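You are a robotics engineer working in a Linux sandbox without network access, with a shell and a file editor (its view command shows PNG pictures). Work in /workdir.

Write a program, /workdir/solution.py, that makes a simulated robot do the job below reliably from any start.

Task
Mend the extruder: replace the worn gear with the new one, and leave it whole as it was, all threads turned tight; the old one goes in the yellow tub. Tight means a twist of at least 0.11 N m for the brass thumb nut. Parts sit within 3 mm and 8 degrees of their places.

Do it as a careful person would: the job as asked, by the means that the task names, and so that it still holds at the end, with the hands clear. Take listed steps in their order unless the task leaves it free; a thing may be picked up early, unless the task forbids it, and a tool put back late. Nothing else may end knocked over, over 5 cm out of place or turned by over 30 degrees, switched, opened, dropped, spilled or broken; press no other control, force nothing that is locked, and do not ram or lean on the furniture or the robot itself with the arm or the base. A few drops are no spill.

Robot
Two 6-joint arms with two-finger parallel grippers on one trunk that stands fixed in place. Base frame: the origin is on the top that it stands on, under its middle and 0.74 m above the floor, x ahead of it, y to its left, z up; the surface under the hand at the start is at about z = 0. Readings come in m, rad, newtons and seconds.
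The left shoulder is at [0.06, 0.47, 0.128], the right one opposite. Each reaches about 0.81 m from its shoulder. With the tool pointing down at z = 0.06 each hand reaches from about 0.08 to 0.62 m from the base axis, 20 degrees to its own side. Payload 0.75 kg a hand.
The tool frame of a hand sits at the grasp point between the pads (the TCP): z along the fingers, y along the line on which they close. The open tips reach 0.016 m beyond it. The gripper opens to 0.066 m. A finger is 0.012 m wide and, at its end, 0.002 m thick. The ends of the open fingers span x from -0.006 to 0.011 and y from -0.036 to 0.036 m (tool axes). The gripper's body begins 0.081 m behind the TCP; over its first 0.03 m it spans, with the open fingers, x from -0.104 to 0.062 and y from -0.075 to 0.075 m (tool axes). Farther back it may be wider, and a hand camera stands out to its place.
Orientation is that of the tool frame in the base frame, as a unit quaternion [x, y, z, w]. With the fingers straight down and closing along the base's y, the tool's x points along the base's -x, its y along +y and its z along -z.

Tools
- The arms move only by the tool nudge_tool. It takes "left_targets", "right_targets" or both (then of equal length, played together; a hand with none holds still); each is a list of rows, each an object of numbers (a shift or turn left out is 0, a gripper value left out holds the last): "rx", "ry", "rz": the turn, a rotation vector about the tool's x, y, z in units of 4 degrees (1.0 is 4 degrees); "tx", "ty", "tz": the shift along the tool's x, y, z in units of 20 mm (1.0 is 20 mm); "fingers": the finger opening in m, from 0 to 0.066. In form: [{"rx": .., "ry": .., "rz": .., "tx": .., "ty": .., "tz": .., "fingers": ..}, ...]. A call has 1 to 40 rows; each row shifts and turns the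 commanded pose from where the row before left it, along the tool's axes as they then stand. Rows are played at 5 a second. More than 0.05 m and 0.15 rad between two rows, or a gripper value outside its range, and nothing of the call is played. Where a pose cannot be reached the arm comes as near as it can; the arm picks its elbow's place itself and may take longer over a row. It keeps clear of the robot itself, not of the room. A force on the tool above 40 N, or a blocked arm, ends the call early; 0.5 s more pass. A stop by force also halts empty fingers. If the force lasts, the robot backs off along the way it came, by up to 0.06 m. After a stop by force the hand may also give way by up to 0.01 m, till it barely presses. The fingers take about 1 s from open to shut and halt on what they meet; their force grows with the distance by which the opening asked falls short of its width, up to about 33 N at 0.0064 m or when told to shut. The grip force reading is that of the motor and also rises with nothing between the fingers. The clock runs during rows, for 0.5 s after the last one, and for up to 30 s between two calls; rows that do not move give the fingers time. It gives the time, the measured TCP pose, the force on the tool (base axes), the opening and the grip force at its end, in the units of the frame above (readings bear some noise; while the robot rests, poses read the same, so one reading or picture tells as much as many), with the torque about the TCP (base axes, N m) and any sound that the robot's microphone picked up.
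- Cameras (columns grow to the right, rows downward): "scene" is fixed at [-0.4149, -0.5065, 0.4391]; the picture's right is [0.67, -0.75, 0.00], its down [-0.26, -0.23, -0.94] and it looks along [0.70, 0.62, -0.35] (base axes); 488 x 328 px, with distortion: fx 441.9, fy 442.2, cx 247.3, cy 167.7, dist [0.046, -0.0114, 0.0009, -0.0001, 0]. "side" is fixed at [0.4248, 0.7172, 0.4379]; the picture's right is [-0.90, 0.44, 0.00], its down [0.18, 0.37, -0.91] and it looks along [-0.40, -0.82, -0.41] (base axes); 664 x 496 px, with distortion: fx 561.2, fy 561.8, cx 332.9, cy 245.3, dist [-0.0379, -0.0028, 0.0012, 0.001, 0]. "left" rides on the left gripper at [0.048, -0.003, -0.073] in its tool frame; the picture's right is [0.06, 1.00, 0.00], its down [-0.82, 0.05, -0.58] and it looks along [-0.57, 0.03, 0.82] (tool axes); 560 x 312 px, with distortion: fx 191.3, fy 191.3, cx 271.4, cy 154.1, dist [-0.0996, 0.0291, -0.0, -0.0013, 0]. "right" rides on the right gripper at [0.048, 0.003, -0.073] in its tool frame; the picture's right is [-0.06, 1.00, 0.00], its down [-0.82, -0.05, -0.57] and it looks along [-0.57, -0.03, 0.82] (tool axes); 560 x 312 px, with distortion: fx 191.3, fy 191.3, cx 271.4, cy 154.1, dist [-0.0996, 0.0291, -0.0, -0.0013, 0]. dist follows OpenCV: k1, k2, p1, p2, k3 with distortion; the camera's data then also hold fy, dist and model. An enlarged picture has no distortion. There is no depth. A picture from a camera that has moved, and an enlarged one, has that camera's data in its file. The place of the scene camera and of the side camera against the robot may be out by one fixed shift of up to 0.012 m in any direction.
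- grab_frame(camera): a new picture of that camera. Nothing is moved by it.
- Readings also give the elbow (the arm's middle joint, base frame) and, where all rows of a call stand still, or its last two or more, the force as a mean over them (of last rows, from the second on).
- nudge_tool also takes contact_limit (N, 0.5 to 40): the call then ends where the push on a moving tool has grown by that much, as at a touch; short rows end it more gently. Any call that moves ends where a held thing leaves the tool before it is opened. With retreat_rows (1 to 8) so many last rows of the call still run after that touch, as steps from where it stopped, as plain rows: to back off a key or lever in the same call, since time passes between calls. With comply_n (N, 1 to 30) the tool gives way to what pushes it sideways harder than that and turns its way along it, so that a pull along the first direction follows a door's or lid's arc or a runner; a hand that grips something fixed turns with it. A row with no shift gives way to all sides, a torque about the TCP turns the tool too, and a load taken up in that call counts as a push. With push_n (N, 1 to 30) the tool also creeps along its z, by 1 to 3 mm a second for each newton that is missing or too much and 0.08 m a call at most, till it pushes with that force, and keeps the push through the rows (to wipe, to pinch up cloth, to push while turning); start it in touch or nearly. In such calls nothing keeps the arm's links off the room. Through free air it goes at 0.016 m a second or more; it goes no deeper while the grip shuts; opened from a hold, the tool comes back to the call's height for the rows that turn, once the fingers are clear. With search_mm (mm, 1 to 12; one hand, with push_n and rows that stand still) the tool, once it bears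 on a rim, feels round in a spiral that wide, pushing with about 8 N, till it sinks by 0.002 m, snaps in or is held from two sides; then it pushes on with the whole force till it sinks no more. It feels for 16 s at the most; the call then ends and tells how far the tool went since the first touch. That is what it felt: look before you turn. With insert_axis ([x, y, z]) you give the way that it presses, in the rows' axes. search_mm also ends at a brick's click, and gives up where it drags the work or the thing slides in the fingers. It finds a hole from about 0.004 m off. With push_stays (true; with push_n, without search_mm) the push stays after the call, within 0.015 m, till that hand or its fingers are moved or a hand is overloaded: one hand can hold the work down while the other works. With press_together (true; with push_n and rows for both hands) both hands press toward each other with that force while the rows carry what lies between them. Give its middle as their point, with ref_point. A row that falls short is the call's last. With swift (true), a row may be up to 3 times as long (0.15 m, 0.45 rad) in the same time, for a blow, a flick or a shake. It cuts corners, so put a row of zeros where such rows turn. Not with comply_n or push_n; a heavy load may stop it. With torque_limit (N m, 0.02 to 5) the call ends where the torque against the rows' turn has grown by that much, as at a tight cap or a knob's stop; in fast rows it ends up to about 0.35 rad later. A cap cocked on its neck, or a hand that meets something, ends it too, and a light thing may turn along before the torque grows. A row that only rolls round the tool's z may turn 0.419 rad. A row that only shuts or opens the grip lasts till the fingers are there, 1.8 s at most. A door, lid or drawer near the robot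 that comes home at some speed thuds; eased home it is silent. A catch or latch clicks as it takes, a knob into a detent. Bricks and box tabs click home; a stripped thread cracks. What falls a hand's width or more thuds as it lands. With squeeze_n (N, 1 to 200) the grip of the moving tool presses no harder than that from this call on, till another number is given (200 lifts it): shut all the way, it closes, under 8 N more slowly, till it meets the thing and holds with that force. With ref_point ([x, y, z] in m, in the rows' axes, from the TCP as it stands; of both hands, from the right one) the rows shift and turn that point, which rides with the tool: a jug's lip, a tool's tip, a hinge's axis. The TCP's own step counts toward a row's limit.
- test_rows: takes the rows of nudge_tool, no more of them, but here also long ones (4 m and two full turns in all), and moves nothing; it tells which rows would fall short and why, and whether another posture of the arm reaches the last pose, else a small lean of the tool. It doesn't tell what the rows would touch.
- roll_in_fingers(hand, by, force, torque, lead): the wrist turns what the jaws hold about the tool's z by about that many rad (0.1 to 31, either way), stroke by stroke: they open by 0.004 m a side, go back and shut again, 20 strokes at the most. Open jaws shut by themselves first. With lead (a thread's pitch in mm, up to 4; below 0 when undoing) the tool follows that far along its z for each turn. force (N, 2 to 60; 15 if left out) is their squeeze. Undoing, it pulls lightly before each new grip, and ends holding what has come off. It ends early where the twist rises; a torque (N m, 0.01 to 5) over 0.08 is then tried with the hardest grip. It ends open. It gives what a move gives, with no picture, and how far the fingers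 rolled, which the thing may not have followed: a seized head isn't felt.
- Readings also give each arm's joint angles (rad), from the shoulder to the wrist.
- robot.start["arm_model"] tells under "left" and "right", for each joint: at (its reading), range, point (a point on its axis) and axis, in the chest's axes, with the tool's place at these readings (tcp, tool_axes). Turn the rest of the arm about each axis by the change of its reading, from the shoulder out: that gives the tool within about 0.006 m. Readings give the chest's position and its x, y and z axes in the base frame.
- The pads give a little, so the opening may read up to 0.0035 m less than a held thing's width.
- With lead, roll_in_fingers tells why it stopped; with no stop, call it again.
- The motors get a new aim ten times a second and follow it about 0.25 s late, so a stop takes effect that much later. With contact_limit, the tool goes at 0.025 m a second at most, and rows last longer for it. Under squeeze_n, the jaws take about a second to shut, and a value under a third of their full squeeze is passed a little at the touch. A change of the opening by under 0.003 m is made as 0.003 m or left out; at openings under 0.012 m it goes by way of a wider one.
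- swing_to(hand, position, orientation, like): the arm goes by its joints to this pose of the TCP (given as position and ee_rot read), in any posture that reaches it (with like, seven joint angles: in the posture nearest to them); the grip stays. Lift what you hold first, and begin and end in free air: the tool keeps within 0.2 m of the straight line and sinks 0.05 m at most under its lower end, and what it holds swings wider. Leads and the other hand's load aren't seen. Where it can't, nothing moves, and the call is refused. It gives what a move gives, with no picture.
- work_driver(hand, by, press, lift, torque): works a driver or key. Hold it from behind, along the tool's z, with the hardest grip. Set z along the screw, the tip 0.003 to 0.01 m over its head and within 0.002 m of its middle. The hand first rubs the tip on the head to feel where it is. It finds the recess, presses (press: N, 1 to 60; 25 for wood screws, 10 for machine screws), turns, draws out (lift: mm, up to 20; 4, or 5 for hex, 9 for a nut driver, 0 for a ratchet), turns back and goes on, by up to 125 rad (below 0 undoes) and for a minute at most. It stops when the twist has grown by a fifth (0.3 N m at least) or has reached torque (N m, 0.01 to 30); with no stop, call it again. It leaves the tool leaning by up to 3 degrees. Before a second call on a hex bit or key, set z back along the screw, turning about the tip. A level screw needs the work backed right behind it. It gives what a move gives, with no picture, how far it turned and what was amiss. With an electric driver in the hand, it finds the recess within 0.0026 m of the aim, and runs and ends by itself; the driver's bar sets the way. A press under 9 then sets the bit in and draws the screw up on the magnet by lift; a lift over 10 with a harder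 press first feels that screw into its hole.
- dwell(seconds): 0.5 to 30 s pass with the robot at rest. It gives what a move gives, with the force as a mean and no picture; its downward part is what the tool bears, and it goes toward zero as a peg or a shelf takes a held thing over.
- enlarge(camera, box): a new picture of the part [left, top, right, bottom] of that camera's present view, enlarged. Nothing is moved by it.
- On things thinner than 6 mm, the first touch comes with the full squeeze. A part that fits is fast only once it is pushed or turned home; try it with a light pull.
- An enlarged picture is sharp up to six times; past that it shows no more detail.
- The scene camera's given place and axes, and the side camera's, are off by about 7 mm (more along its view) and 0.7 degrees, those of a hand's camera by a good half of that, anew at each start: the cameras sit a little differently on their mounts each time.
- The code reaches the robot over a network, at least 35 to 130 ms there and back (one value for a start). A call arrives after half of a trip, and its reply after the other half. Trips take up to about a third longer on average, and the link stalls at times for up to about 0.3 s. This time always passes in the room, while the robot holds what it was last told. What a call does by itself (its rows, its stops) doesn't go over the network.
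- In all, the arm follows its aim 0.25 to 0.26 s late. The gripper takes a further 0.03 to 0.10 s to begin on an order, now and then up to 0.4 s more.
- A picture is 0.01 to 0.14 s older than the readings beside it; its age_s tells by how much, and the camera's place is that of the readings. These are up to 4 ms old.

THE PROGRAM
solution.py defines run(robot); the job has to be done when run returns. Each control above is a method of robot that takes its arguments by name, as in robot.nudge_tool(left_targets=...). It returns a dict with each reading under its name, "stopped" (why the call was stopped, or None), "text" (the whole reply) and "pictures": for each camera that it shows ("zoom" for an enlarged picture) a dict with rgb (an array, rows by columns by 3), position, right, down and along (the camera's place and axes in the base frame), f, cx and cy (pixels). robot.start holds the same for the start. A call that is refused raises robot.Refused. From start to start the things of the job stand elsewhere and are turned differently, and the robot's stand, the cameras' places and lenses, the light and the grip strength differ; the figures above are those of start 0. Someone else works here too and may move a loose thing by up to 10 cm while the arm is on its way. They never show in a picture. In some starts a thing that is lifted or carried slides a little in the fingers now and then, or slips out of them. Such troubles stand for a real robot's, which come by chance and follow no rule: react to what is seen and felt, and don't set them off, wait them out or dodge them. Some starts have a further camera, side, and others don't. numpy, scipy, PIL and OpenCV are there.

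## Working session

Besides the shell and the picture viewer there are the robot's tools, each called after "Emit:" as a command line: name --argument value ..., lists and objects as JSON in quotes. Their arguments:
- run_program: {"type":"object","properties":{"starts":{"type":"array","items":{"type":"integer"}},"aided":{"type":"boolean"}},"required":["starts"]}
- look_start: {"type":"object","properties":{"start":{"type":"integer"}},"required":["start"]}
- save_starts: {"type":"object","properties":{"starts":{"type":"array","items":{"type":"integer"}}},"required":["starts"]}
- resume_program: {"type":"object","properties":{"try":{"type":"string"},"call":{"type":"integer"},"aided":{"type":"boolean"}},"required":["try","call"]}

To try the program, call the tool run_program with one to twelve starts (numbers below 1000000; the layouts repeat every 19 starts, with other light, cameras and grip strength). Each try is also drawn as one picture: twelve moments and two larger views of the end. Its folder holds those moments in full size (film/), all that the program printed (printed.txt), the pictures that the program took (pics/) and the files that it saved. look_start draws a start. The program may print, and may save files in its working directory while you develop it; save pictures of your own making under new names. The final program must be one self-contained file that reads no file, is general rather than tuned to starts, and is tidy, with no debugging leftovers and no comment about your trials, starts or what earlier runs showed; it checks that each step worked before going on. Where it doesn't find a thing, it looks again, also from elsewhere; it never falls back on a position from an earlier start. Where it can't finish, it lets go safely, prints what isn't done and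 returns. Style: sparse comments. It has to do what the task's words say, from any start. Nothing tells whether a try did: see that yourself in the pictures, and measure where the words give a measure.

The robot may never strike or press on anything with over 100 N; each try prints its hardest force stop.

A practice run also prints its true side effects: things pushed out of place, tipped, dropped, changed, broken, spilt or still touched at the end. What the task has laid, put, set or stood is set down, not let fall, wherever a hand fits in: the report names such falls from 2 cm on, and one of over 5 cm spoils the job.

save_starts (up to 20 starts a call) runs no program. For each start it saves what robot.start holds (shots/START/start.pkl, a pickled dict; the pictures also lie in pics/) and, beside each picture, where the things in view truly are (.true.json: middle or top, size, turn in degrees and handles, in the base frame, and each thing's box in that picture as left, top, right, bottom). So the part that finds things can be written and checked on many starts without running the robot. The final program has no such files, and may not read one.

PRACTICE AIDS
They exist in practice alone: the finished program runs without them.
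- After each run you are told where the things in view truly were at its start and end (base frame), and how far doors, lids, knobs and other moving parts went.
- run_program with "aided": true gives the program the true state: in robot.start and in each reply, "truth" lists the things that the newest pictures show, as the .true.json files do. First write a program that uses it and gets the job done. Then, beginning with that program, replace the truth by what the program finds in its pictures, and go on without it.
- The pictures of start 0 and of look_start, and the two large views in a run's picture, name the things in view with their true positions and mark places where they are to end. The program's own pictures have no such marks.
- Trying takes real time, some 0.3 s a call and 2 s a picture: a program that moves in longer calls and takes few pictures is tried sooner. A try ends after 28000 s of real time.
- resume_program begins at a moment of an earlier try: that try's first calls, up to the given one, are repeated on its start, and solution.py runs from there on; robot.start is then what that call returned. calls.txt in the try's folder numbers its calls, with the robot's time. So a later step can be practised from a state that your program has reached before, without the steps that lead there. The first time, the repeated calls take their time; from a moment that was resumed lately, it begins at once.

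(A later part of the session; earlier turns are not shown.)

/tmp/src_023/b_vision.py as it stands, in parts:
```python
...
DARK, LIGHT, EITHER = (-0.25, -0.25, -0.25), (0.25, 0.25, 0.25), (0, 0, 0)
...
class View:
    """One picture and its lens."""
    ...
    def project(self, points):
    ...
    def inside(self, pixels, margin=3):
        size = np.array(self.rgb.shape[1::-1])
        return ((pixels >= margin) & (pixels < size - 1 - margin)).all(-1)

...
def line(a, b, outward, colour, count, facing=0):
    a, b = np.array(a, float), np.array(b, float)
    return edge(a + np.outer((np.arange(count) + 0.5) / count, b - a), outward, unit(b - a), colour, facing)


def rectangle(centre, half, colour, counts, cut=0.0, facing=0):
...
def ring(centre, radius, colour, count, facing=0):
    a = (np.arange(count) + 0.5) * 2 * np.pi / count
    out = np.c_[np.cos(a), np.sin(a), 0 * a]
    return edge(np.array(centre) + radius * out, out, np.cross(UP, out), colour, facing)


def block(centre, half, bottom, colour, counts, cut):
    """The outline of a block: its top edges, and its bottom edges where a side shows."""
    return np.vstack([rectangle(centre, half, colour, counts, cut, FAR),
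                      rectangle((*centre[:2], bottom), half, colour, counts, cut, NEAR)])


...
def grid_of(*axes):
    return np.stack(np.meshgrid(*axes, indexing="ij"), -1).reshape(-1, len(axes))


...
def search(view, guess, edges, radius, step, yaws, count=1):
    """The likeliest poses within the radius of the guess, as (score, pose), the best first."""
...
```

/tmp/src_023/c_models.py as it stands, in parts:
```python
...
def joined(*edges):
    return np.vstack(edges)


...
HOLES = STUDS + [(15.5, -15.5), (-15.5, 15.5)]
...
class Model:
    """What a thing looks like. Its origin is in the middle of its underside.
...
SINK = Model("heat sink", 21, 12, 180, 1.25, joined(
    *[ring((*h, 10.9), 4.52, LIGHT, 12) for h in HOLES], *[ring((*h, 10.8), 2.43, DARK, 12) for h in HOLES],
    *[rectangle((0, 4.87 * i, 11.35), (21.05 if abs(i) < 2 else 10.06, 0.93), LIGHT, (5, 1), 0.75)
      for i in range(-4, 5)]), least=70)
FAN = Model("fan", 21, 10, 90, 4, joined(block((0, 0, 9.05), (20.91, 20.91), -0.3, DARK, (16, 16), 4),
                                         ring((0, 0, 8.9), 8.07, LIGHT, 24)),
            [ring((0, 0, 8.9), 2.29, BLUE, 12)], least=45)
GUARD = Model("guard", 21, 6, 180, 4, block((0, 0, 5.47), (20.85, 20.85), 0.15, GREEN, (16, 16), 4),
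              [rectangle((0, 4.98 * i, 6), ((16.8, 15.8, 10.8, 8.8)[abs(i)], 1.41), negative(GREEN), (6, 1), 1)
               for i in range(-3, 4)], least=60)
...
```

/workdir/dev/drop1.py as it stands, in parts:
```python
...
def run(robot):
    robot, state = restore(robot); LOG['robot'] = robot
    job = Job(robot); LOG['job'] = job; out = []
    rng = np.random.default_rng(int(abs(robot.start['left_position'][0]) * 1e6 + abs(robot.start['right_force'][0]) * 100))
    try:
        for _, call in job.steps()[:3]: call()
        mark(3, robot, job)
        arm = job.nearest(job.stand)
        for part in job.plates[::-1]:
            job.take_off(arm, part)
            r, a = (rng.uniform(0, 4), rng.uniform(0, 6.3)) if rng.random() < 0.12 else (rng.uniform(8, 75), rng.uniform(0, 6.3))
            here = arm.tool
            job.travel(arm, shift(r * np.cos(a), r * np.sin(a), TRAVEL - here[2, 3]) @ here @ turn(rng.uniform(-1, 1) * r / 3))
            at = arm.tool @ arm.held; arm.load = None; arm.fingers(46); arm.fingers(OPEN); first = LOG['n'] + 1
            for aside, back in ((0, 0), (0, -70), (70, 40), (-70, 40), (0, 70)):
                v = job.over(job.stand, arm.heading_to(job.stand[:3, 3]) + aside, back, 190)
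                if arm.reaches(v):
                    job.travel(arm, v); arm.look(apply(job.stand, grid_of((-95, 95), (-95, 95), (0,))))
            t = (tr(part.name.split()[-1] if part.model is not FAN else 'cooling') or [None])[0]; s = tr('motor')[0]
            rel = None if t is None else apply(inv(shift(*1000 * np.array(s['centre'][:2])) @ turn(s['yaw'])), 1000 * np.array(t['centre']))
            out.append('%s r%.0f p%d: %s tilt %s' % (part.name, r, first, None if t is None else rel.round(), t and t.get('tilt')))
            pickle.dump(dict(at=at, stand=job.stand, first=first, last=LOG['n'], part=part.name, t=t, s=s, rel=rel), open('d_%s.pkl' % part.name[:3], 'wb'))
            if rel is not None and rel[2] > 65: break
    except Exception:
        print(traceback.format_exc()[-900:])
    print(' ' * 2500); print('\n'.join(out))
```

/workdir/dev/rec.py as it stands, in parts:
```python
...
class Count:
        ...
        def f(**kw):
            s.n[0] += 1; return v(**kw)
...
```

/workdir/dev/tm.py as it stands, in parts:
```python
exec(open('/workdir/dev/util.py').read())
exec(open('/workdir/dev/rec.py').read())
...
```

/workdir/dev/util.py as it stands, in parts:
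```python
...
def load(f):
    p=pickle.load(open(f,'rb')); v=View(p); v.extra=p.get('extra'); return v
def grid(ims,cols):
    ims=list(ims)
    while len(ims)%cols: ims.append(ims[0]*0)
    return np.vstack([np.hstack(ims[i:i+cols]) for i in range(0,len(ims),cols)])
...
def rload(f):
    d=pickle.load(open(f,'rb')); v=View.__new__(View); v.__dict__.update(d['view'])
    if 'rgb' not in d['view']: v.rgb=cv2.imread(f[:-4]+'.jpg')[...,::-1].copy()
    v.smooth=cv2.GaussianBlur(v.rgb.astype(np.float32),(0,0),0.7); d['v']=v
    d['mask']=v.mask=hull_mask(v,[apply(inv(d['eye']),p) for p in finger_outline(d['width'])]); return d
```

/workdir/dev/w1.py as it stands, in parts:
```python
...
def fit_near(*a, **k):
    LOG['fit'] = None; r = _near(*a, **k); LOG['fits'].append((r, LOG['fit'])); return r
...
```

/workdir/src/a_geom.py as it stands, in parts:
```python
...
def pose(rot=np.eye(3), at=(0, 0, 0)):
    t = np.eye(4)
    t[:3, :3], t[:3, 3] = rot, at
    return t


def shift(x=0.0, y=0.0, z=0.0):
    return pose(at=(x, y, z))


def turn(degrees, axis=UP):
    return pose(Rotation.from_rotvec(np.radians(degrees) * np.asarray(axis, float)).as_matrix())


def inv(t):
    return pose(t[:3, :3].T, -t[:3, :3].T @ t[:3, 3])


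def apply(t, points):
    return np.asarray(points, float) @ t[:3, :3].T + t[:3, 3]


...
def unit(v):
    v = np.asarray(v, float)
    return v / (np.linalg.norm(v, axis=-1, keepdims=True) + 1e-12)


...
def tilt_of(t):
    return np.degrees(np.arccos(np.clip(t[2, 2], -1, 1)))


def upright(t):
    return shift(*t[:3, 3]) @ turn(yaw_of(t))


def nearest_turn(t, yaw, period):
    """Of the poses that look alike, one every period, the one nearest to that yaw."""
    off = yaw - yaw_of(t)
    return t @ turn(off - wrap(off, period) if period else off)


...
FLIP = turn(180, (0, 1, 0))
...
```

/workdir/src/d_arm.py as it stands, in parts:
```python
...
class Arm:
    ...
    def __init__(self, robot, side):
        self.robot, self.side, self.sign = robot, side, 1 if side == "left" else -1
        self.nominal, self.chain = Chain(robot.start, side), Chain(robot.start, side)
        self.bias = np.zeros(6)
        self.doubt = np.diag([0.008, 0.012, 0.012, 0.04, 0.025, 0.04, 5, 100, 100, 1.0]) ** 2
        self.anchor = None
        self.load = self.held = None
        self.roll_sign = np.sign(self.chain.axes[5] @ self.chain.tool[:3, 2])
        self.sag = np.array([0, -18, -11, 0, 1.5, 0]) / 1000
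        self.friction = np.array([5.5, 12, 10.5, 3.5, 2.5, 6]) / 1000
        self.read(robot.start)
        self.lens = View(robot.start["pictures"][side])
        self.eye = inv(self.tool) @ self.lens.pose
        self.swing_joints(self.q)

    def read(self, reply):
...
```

View /workdir/pics/m.png

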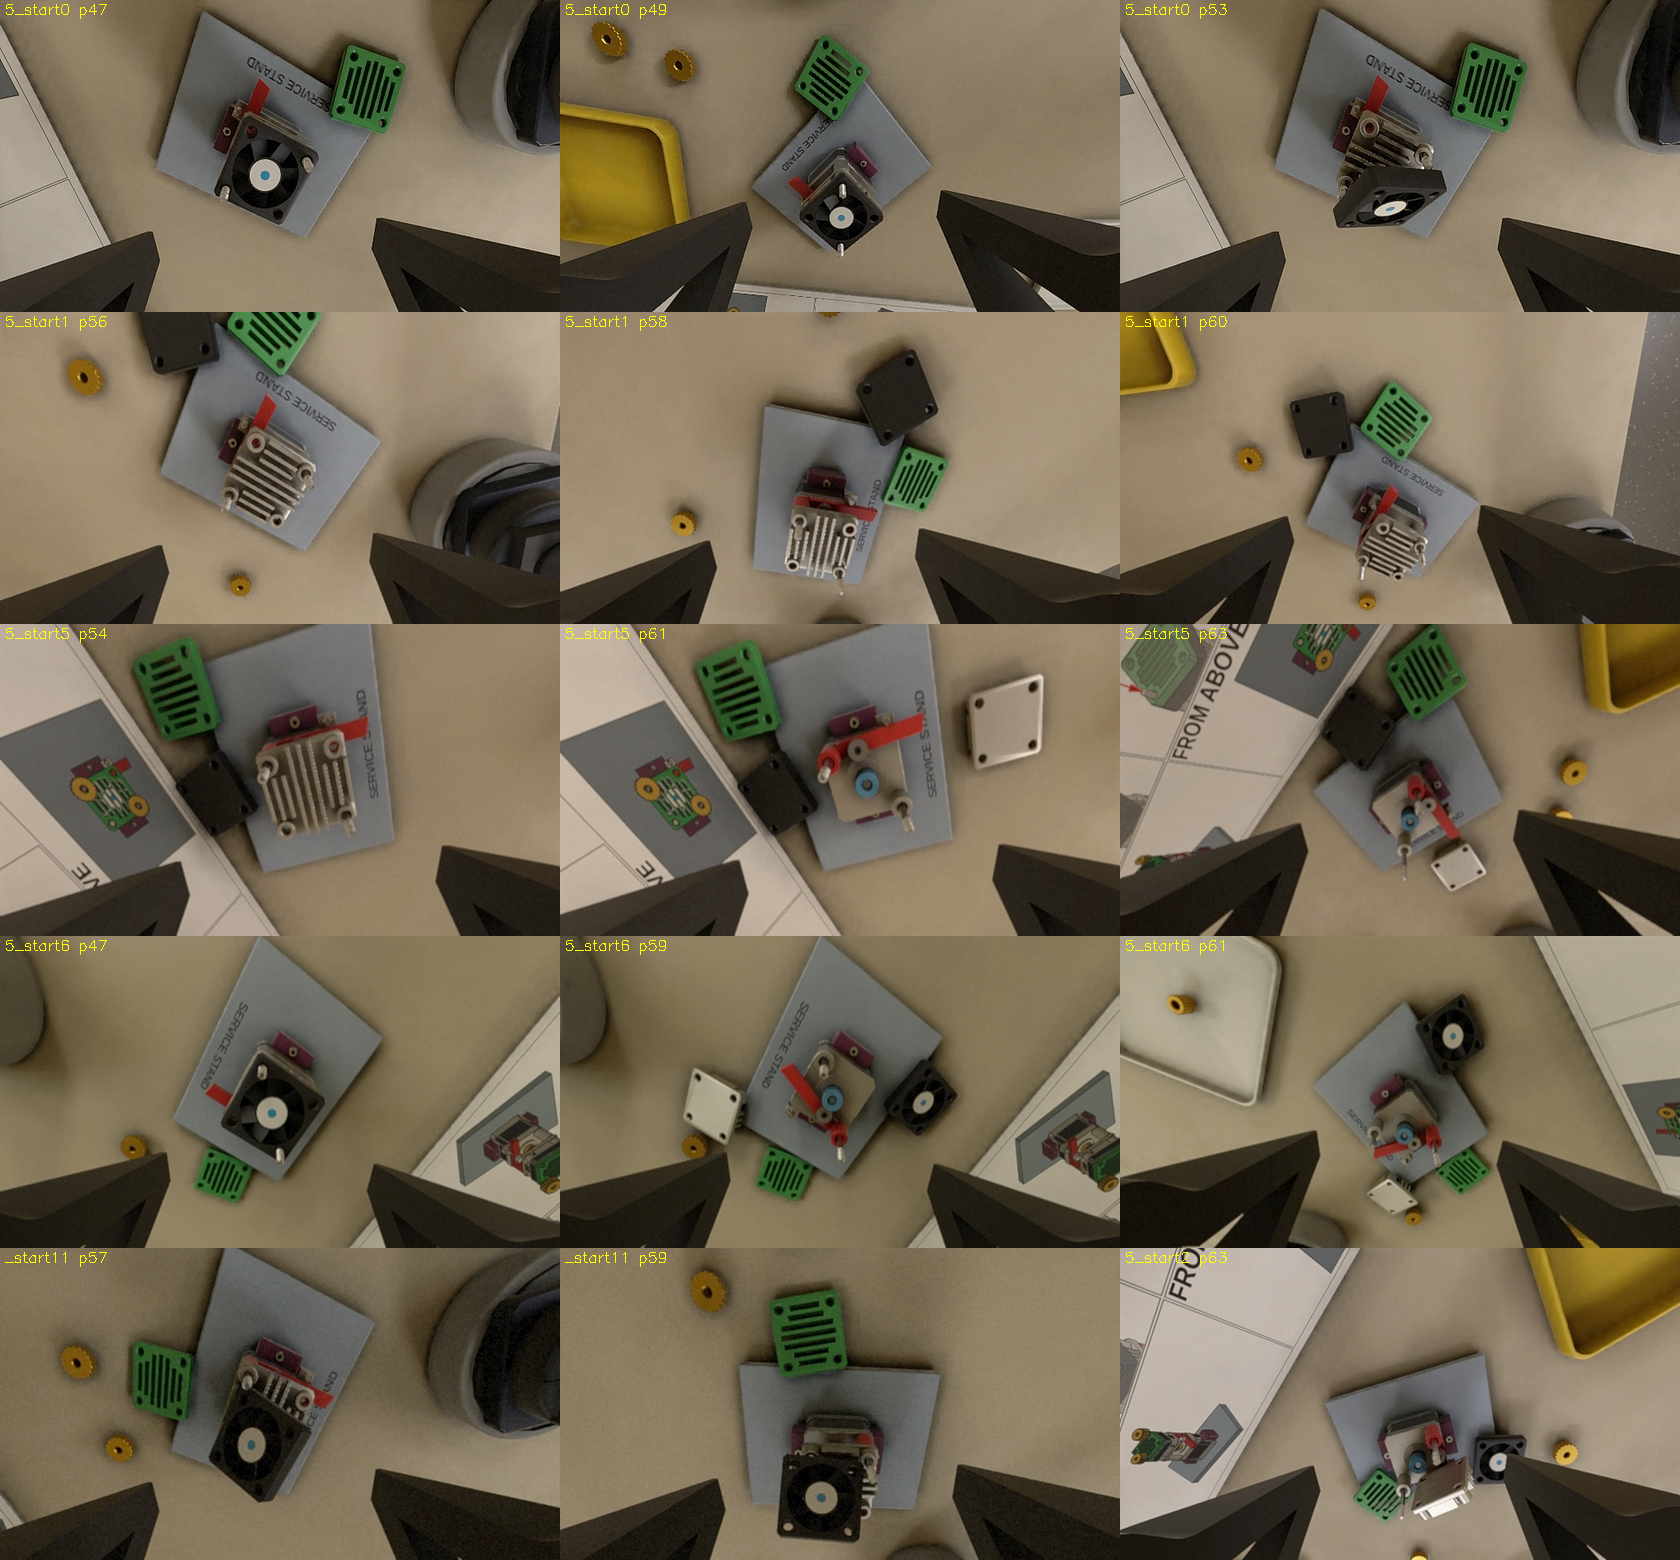

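```bash
cd /workdir && cat > /tmp/z.py <<'E'
exec(open('/workdir/dev/util.py').read())
ims=[]
for st in (0,3,5,6,11,1,2,4,7,9,10,12):
    d=pickle.load(open(f'/workdir/runs/025_start{st}/d_gua.pkl','rb')); best=None
    for n in range(d['first'],d['last']+1):
        v=rload(f'/workdir/runs/025_start{st}/p{n:03d}.pkl')['v']; s=v.smooth; g=(s[...,1]>1.3*s[...,0])&(s[...,1]>50)
        k,lab,stt,c=cv2.connectedComponentsWithStats(np.uint8(g))
        if k>1:
            i=1+stt[1:,4].argmax()
            if best is None or stt[i,4]>best[0]: best=(stt[i,4],v,c[i])
    _,v,c=best; im=cv2.getRectSubPix(v.rgb[...,::-1].copy(),(120,120),tuple(c.astype(np.float32)))
    im=cv2.resize(im,None,fx=3,fy=3,interpolation=cv2.INTER_CUBIC); im=(255*(im/255.)**0.6).astype(np.uint8); cv2.putText(im,'%d tilt %s'%(st,d['t']['tilt']),(4,14),0,0.5,(0,0,255)); ims.append(im)
cv2.imwrite('/workdir/pics/m.png',grid(ims,4))
E
python3 /tmp/z.py
```

```text
(no output)
```

View /workdir/pics/m.png

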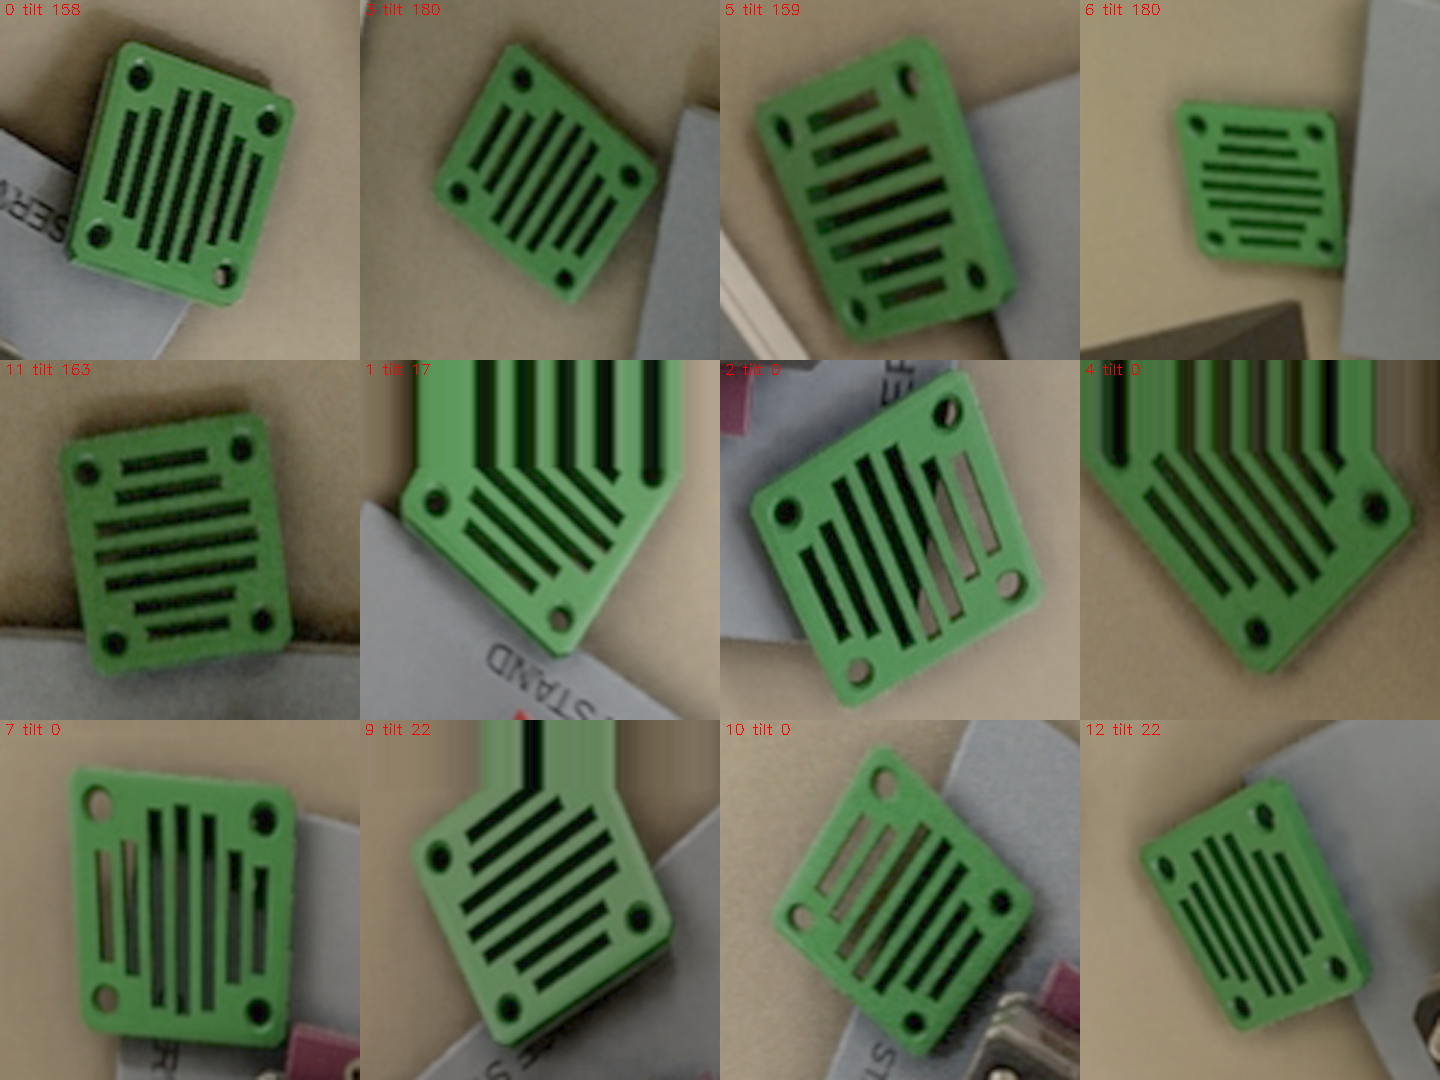

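```bash
cd /workdir && cat > /tmp/z.py <<'E'
exec(open('/workdir/dev/util.py').read())
ims=[]
for st in sorted(glob.glob('/workdir/shots/*/start.pkl')):
    s=pickle.load(open(st,'rb'))
    for cam in ('side','scene'):
        if cam not in s['pictures']: continue
        v=View(s['pictures'][cam])
        for side in ('left','right'):
            T=pose(Rotation.from_quat(s[side+'_ee_rot']).as_matrix(),1000*np.array(s[side+'_position'])); C=inv(v.pose)@T
            c=v.project(apply(C,(-15,0,-70))); d=apply(C,(0,0,-70))[2]; h=130*v.f/d
            if not v.inside(c,h*0.6): continue
            eye=unit(inv(C)[:3,3]-(0,0,-70)); k=400/(2*h)
            im=cv2.warpAffine(v.rgb[...,::-1].copy(),np.array([[k,0,200-k*c[0]],[0,k,200-k*c[1]]]),(400,400),flags=cv2.INTER_CUBIC); im=(255*(im/255.)**0.55).astype(np.uint8)
            P=grid_of((-104,62),(-75,75),(-81,-111)); U=((v.project(apply(C,P))-c)*k+200).astype(int)
            for i in range(8):
                for j in range(i):
                    if (P[i]!=P[j]).sum()==1: cv2.line(im,tuple(U[i].tolist()),tuple(U[j].tolist()),(0,0,255) if P[i][0]==P[j][0]==-104 else (0,255,0),1)
            cv2.putText(im,str(eye),(4,14),0,0.45,(0,0,255)); ims.append((d/v.f,eye,im))
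ims.sort(key=lambda x:x[0]); print(len(ims))
sel=sorted(ims[:30],key=lambda x:-abs(x[1][1]))[:4]+sorted(ims,key=lambda x:-abs(x[1][0]))[:4]
cv2.imwrite('/workdir/pics/m.png',grid([i[2] for i in sel],4))
E
python3 /tmp/z.py
```

```text
64
```

View /workdir/pics/m.png

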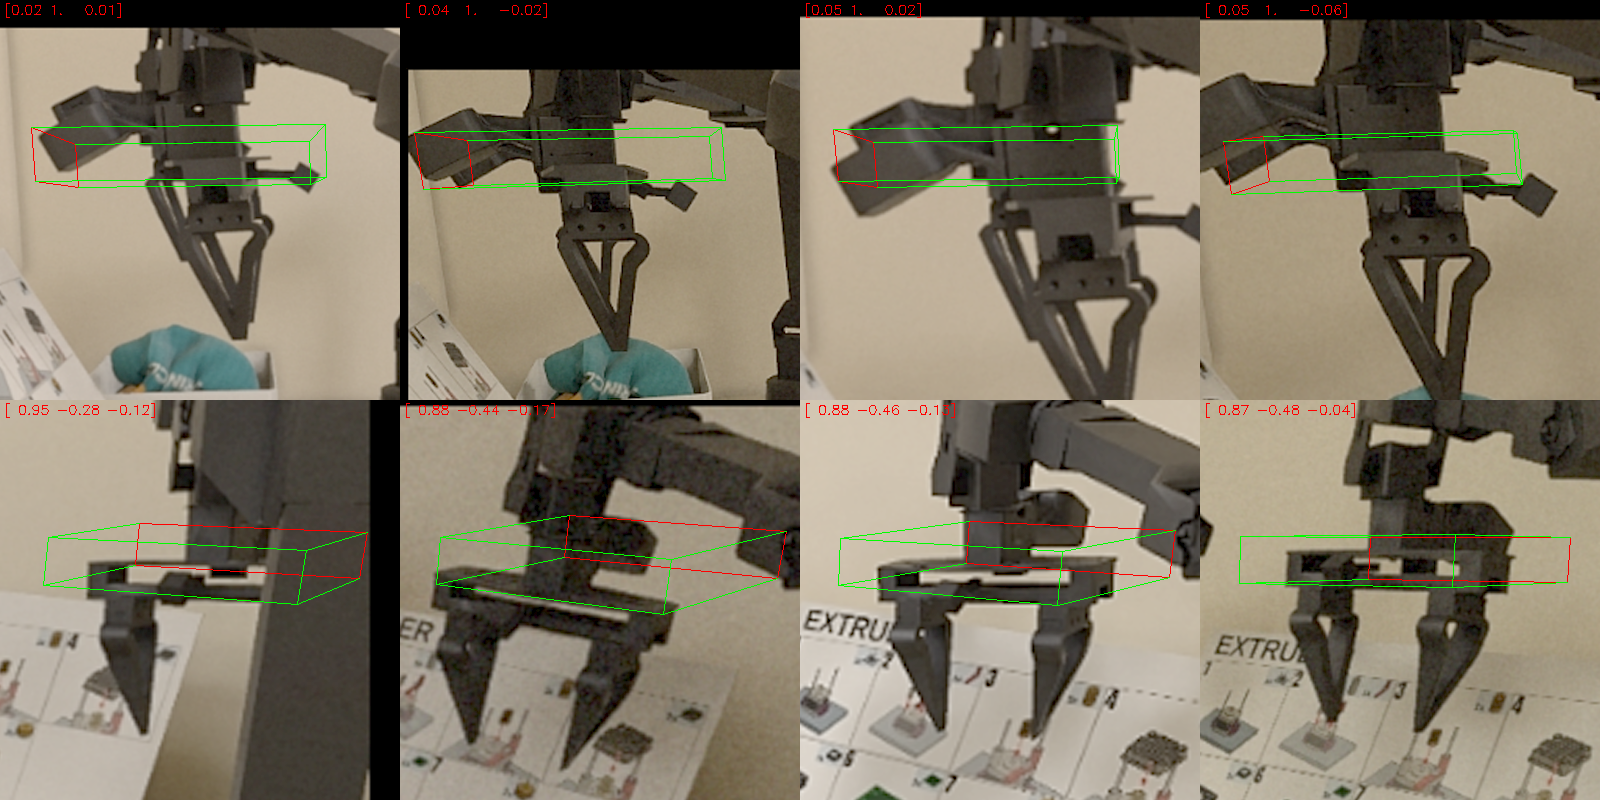

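```bash
cd /workdir && nproc && cat > dev/tb.py <<'E'
exec(open('/workdir/dev/util.py').read())
from multiprocessing import Pool
import time
cv2.setNumThreads(1)
SINK_BACK = Model("heat sink", 21, 12, 90, 3, joined(rectangle((0, 0, 0.3), (20.8, 20.8), EITHER, (14, 14), 4), *[ring((*h, 0.5), 2.4, DARK, 12) for h in HOLES]), least=70)
FAN_BACK = Model("fan", 21, 10, 90, 4, block((0, 0, 0.9), (20.91, 20.91), 10.3, DARK, (16, 16), 4), least=45)
FACES={'guard':(GUARD,None),'fan':(FAN,FAN_BACK),'heat sink':(SINK,SINK_BACK)}
LEANS=[np.eye(4)]+[turn(tilt,(np.cos(a),np.sin(a),0)) for tilt,n in ((22,6),(45,8)) for a in np.arange(n)*2*np.pi/n]
def examine(view,name,centre,leans=LEANS):
    out=[]
    for model,over in zip(FACES[name],(np.eye(4),FLIP)):
        if model is None: continue
        for lean in leans:
            g=shift(*centre)@lean@over@shift(z=-model.height/2)
            sh,t=fit_near(view,model,g,(8,8,10,90)); out.append((sh,t,model))
    return sorted(out,key=lambda x:-x[0])
def one(f):
    d=pickle.load(open(f,'rb')); run=os.path.dirname(f); name=d['part']
    if d['rel'] is None: return
    S=upright(d['stand']); S[2,3]=0; S=nearest_turn(S,d['s']['yaw'],180); c=apply(S,d['rel']); lines=[]; front,back=FACES[name]
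    for n in range(d['first'],d['last']+1):
        v=rload('%s/p%03d.pkl'%(run,n))['v']
        if not v.inside(v.project(apply(inv(v.pose),c)),30): continue
        t0=time.time()
        if c[2]<60:
            M=back or front; g=shift(*S[:2,3],10)@(FLIP if back else np.eye(4))@shift(z=-M.height/2)
            C=search(v,g,M.outline,130,4,np.arange(0,90,10),6); C=[(s,apply(t,(0,0,M.height/2))) for s,t in C]
            k=int(np.argmin([np.linalg.norm(p[:2]-c[:2]) for s,p in C])); cand=C[k]; txt='rank %d s %.2f off %.0f'%(k,cand[0],np.linalg.norm(cand[1][:2]-c[:2])); p=cand[1]
            other=[q for j,(s,q) in enumerate(C) if j!=k][0]
        else: p=apply(S,(0,0,{'guard':92,'fan':82,'heat sink':70}[name]+14)); txt='stack'; other=apply(S,(0,0,10))
        R=examine(v,name,p); sh,t,m=R[0]; mid=apply(t,(0,0,m.height/2))
        alt=[r for r in R if r[1][:3,2]@t[:3,2]<0.97][:1]
        fs,ft,fm=examine(v,name,other)[0]
        lines.append('   p%d %s | sh %.2f tilt %.0f d %s alt %s | false %.2f at %s t%.0f %.0fs'%(n,txt,sh,tilt_of(t),(mid-c).round(),'%.2f t%.0f'%(alt[0][0],tilt_of(alt[0][1])) if alt else '',fs,apply(inv(S)@ft,(0,0,5)).round(),tilt_of(ft),time.time()-t0))
        if len(lines)>=2: break
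    return '%s %s %s tilt %s\n'%(run[-7:],name,d['rel'].round(),d['t']['tilt'])+'\n'.join(lines)
if __name__=='__main__':
    for r in Pool(2).imap(one,sorted(glob.glob('/workdir/runs/025_*/d_*.pkl'),key=lambda f:f[-7:])): print(r,flush=True)
E
timeout 570 python3 dev/tb.py
```

```text
2
start12 fan [-80.  36.  12.] tilt 160
   p54 rank 0 s 0.87 off 3 | sh 0.92 tilt 169 d [-0.  0.  4.] alt 0.91 t161 | false 0.80 at [44. 58. 14.] t131 19s
   p55 rank 0 s 0.83 off 1 | sh 0.92 tilt 160 d [ 0. -1.  0.] alt 0.81 t169 | false 0.00 at [-11.  -3.   4.] t5 19s
_start1 fan [ 83. -37.  12.] tilt 165
   p58 rank 0 s 0.84 off 3 | sh 0.88 tilt 152 d [ 3.  0. 12.] alt 0.88 t141 | false 0.84 at [ 37. -70.   7.] t157 19s
   p59 rank 0 s 0.69 off 4 | sh 0.85 tilt 139 d [-5. -1. -3.] alt 0.51 t42 | false 0.81 at [24. 30. 12.] t171 19s
_start9 fan [  -4. -106.    8.] tilt 9
   p56 rank 0 s 0.85 off 8 | sh 0.90 tilt 9 d [0. 1. 1.] alt 0.78 t166 | false 0.83 at [-26.  26.  11.] t171 19s
   p57 rank 2 s 0.56 off 10 | sh 0.00 tilt 8 d [ 5. -1.  4.] alt 0.00 t16 | false 0.72 at [-15. -69.   9.] t135 19s
_start2 fan [ 65. -35.  17.] tilt 0
   p54 rank 0 s 0.75 off 5 | sh 0.96 tilt 3 d [-2.  1. -0.] alt 0.92 t178 | false 0.72 at [-47. -49.   2.] t129 20s
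   p56 rank 1 s 0.67 off 1 | sh 0.97 tilt 10 d [ -7.   5. -11.] alt 0.85 t15 | false 0.86 at [-52. -42.   9.] t133 19s
start10 fan [ -9. -99.   5.] tilt 0
   p54 rank 0 s 0.89 off 4 | sh 0.91 tilt 134 d [ 5.  2. 11.] alt 0.90 t159 | false 0.75 at [-21. -47.  15.] t140 20s
   p56 rank 0 s 0.92 off 4 | sh 0.94 tilt 151 d [ 2. -0. 14.] alt 0.94 t176 | false 0.81 at [-7. 32. 10.] t133 20s
_start5 fan [-3. 62. 13.] tilt 161
   p54 rank 0 s 0.92 off 1 | sh 0.95 tilt 162 d [ 1.  0. -1.] alt 0.92 t132 | false 0.81 at [48. 62. 14.] t127 20s
   p55 rank 0 s 0.73 off 1 | sh 0.98 tilt 165 d [ 2. -1. -6.] alt 0.88 t153 | false 0.00 at [ -5. 114.  12.] t14 20s
_start6 fan [-25.  64.  12.] tilt 19
   p53 rank 0 s 0.94 off 4 | sh 0.96 tilt 17 d [ 1.  0. -1.] alt 0.94 t163 | false 0.86 at [91. 12. -1.] t158 20s
   p54 rank 0 s 0.74 off 2 | sh 0.85 tilt 18 d [ 3.  1. -3.] alt 0.84 t131 | false 0.94 at [84. -2. 25.] t145 20s
_start7 fan [-80.   7.  13.] tilt 163
   p54 rank 0 s 0.95 off 3 | sh 1.00 tilt 155 d [ 7.  6. -7.] alt 1.00 t162 | false 0.73 at [-40. -32.  18.] t163 20s
   p55 rank 0 s 0.84 off 3 | sh 0.92 tilt 160 d [ 6. -4. 15.] alt 0.91 t157 | false 0.78 at [ 25. -37.   3.] t163 20s
start11 fan [-10.   1.  99.] tilt 40
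   p57 stack | sh 0.97 tilt 144 d [ 0.  0. -2.] alt 0.96 t38 | false 0.60 at [ 9.  4. 16.] t19 18s
   p59 stack | sh 0.89 tilt 38 d [-1. -1. -0.] alt 0.86 t146 | false 0.73 at [ 3.  3. 12.] t132 18s
_start0 fan [ -6.   7. 104.] tilt 49
   p53 stack | sh 0.73 tilt 125 d [-0. -8.  0.] alt 0.50 t50 | false 0.75 at [4. 2. 2.] t136 19s
   p54 stack | sh 0.56 tilt 49 d [ 4. -9. -1.] alt 0.54 t43 | false 0.78 at [-6. -1.  8.] t126 19s
_start3 fan [33. 68. 14.] tilt 8
   p53 rank 0 s 0.88 off 6 | sh 0.87 tilt 5 d [ 1. -1. -2.] alt 0.86 t154 | false 0.83 at [-12.   8.  18.] t159 17s
   p54 rank 0 s 0.84 off 5 | sh 0.91 tilt 149 d [-2.  2. -3.] alt 0.81 t4 | false 0.78 at [19.  2. 11.] t135 18s
_start4 fan [-23. -71.  26.] tilt 90
   p54 rank 3 s 0.48 off 11 | sh 0.00 tilt 5 d [  5. -18. -14.] alt 0.00 t18 | false 0.84 at [18. 85. 12.] t174 17s
   p55 rank 2 s 0.38 off 11 | sh 0.00 tilt 1 d [ -7. -19. -16.] alt 0.00 t25 | false 0.65 at [12. 88. 11.] t23 18s
start12 guard [41. 60. 11.] tilt 22
   p47 rank 0 s 0.86 off 2 | sh 1.00 tilt 22 d [ 0. -0.  1.] alt 0.78 t37 | false 0.00 at [39. 27. 12.] t1 17s
   p49 rank 0 s 0.93 off 2 | sh 1.00 tilt 22 d [0. 0. 0.] alt 0.78 t47 | false 0.00 at [  3. -16.  12.] t7 17s
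_start1 guard [ 34. -68.  10.] tilt 17
   p51 rank 0 s 0.90 off 2 | sh 0.93 tilt 16 d [ 0. -1.  1.] alt 0.79 t57 | false 0.00 at [-19. -12.  13.] t6 17s
   p52 rank 0 s 1.00 off 2 | sh 1.00 tilt 14 d [ 1. -1. -4.] alt 0.61 t45 | false 0.52 at [ 34. -83.   1.] t32 17s
_start9 guard [-21. -60.  12.] tilt 22
   p47 rank 0 s 0.66 off 2 | sh 0.89 tilt 23 d [ 1. -0.  1.] alt 0.78 t35 | false 0.00 at [  1. -11.   7.] t4 17s
   p49 rank 0 s 0.99 off 2 | sh 1.00 tilt 19 d [ 2.  1. -4.] alt 0.74 t39 | false 0.43 at [-21. -38.  11.] t37 18s
_start2 guard [-46. -44.  15.] tilt 0
   p47 rank 0 s 0.81 off 7 | sh 0.90 tilt 6 d [-0.  2.  2.] alt 0.59 t46 | false 0.00 at [-17. -34.   7.] t5 17s
   p48 rank 0 s 0.77 off 1 | sh 1.00 tilt 2 d [-1. -0. -1.] alt 0.56 t38 | false 0.00 at [-58. -27.  16.] t4 18s
start10 guard [-22. -48.  15.] tilt 0
   p47 rank 0 s 0.88 off 2 | sh 1.00 tilt 1 d [1. 0. 0.] alt 0.84 t50 | false 0.00 at [ -5. -51.  16.] t9 18s
   p49 rank 0 s 0.83 off 5 | sh 1.00 tilt 3 d [ 1. -0.  0.] alt 0.81 t53 | false 0.00 at [ -7. -10.  14.] t7 18s
_start5 guard [56. 63. 10.] tilt 159
   p47 rank 0 s 0.87 off 2 | sh 1.00 tilt 21 d [-1.  0.  2.] alt 0.44 t54 | false 0.00 at [49. 29. 17.] t3 18s
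   p49 rank 0 s 0.83 off 2 | sh 1.00 tilt 20 d [-1.  0.  2.] alt 0.96 t5 | false 0.00 at [ 39. -29.  11.] t2 18s
_start6 guard [89.  6.  3.] tilt 180
   p47 rank 0 s 0.94 off 4 | sh 0.95 tilt 8 d [ 1. -2.  1.] alt 0.87 t23 | false 0.00 at [-44.  30.  12.] t0 18s
   p48 rank 0 s 0.99 off 2 | sh 1.00 tilt 5 d [ 3. -3. -5.] alt 0.92 t28 | false 0.00 at [53.  5.  7.] t7 17s
_start7 guard [-44. -39.  15.] tilt 0
   p47 rank 0 s 0.93 off 2 | sh 1.00 tilt 1 d [ 0. -0.  0.] alt 0.83 t42 | false 0.38 at [-47. -20.   3.] t43 18s
   p48 rank 0 s 0.96 off 2 | sh 1.00 tilt 5 d [ 1.  0. -1.] alt 0.82 t36 | false 0.49 at [-46. -20.   9.] t50 18s
start11 guard [-21.  67.  10.] tilt 163
   p50 rank 0 s 0.99 off 1 | sh 0.98 tilt 16 d [-0. -1. -1.] alt 0.77 t45 | false 0.48 at [-22.  82.   8.] t50 18s
   p52 rank 0 s 0.97 off 3 | sh 1.00 tilt 15 d [-1. -1. -0.] alt 0.78 t39 | false 0.42 at [-22.  82.  13.] t25 18s
_start0 guard [-46. -59.  12.] tilt 158
   p47 rank 0 s 0.98 off 1 | sh 0.90 tilt 21 d [-0. -0. -2.] alt 0.81 t8 | false 0.00 at [ 42. -29.  14.] t1 18s
   p48 rank 0 s 0.85 off 5 | sh 0.80 tilt 23 d [-4.  2. -4.] alt 0.73 t67 | false 0.00 at [-23. -52.  10.] t4 18s
_start3 guard [38. 80.  3.] tilt 180
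   p47 rank 0 s 0.99 off 2 | sh 0.93 tilt 1 d [-0. -1.  0.] alt 0.80 t29 | false 0.00 at [ 41. -30.  11.] t1 18s
   p48 rank 0 s 0.99 off 5 | sh 1.00 tilt 1 d [-1. -1. -1.] alt 0.57 t31 | false 0.00 at [-21. -31.  12.] t8 18s
_start4 guard [17. 87.  3.] tilt 0
   p47 rank 0 s 1.00 off 4 | sh 0.93 tilt 1 d [-1.  2. -0.] alt 0.80 t32 | false 0.00 at [-15. -30.  12.] t0 18s
   p49 rank 0 s 0.95 off 2 | sh 1.00 tilt 0 d [-0.  2.  1.] alt 0.84 t39 | false 0.00 at [ 39. -31.  10.] t2 17s
start12 heat sink [-57. -40.  18.] tilt 0
   p61 rank 1 s 0.74 off 2 | sh 0.99 tilt 1 d [-0. -1.  1.] alt 0.95 t43 | false 0.89 at [-76.  34.  18.] t159 21s
   p62 rank 1 s 0.68 off 7 | sh 0.97 tilt 1 d [-1. -1.  0.] alt 0.76 t26 | false 0.96 at [-78.  34.  16.] t159 21s
_start1 heat sink [-140.  182.    6.] tilt 180
   p66 rank 1 s 0.61 off 236 | sh 0.37 tilt 41 d [ -26. -234.    4.] alt 0.36 t43 | false 0.98 at [ 34. -68.   7.] t163 21s
_start9 heat sink [-107.    5.    6.] tilt 180
   p61 rank 0 s 0.65 off 2 | sh 1.00 tilt 179 d [-0. -1.  3.] alt 0.97 t138 | false 0.00 at [13. 26.  9.] t6 21s
   p63 rank 2 s 0.59 off 68 | sh 0.41 tilt 52 d [72. -2. -1.] alt 0.38 t3 | false 0.95 at [-22. -63.   8.] t161 21s
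_start2 heat sink [ 15. -18.  77.] tilt 91
   p61 stack | sh 0.36 tilt 26 d [17.  2. 13.] alt 0.36 t27 | false 0.35 at [ 2. -7.  6.] t24 20s
   p63 stack | sh 0.69 tilt 132 d [13.  1.  5.] alt 0.42 t20 | false 0.69 at [-0. -2. 17.] t133 20s
start10 heat sink [ 46. -40.  18.] tilt 0
   p61 rank 4 s 0.62 off 3 | sh 0.82 tilt 138 d [ -6.  -7. -17.] alt 0.79 t2 | false 0.69 at [-19. -72.   5.] t133 21s
   p62 rank 0 s 0.71 off 5 | sh 0.98 tilt 0 d [1. 1. 0.] alt 0.90 t179 | false 0.00 at [33. 30.  6.] t2 21s
_start5 heat sink [  1. -89.   6.] tilt 180
   p61 rank 0 s 0.93 off 1 | sh 1.00 tilt 180 d [-0. -1.  2.] alt 0.89 t144 | false 0.93 at [-3. 62. 14.] t161 21s
   p63 rank 0 s 0.95 off 1 | sh 0.99 tilt 179 d [ 2. -1.  5.] alt 0.69 t156 | false 0.72 at [-3. 62. 16.] t159 21s
```

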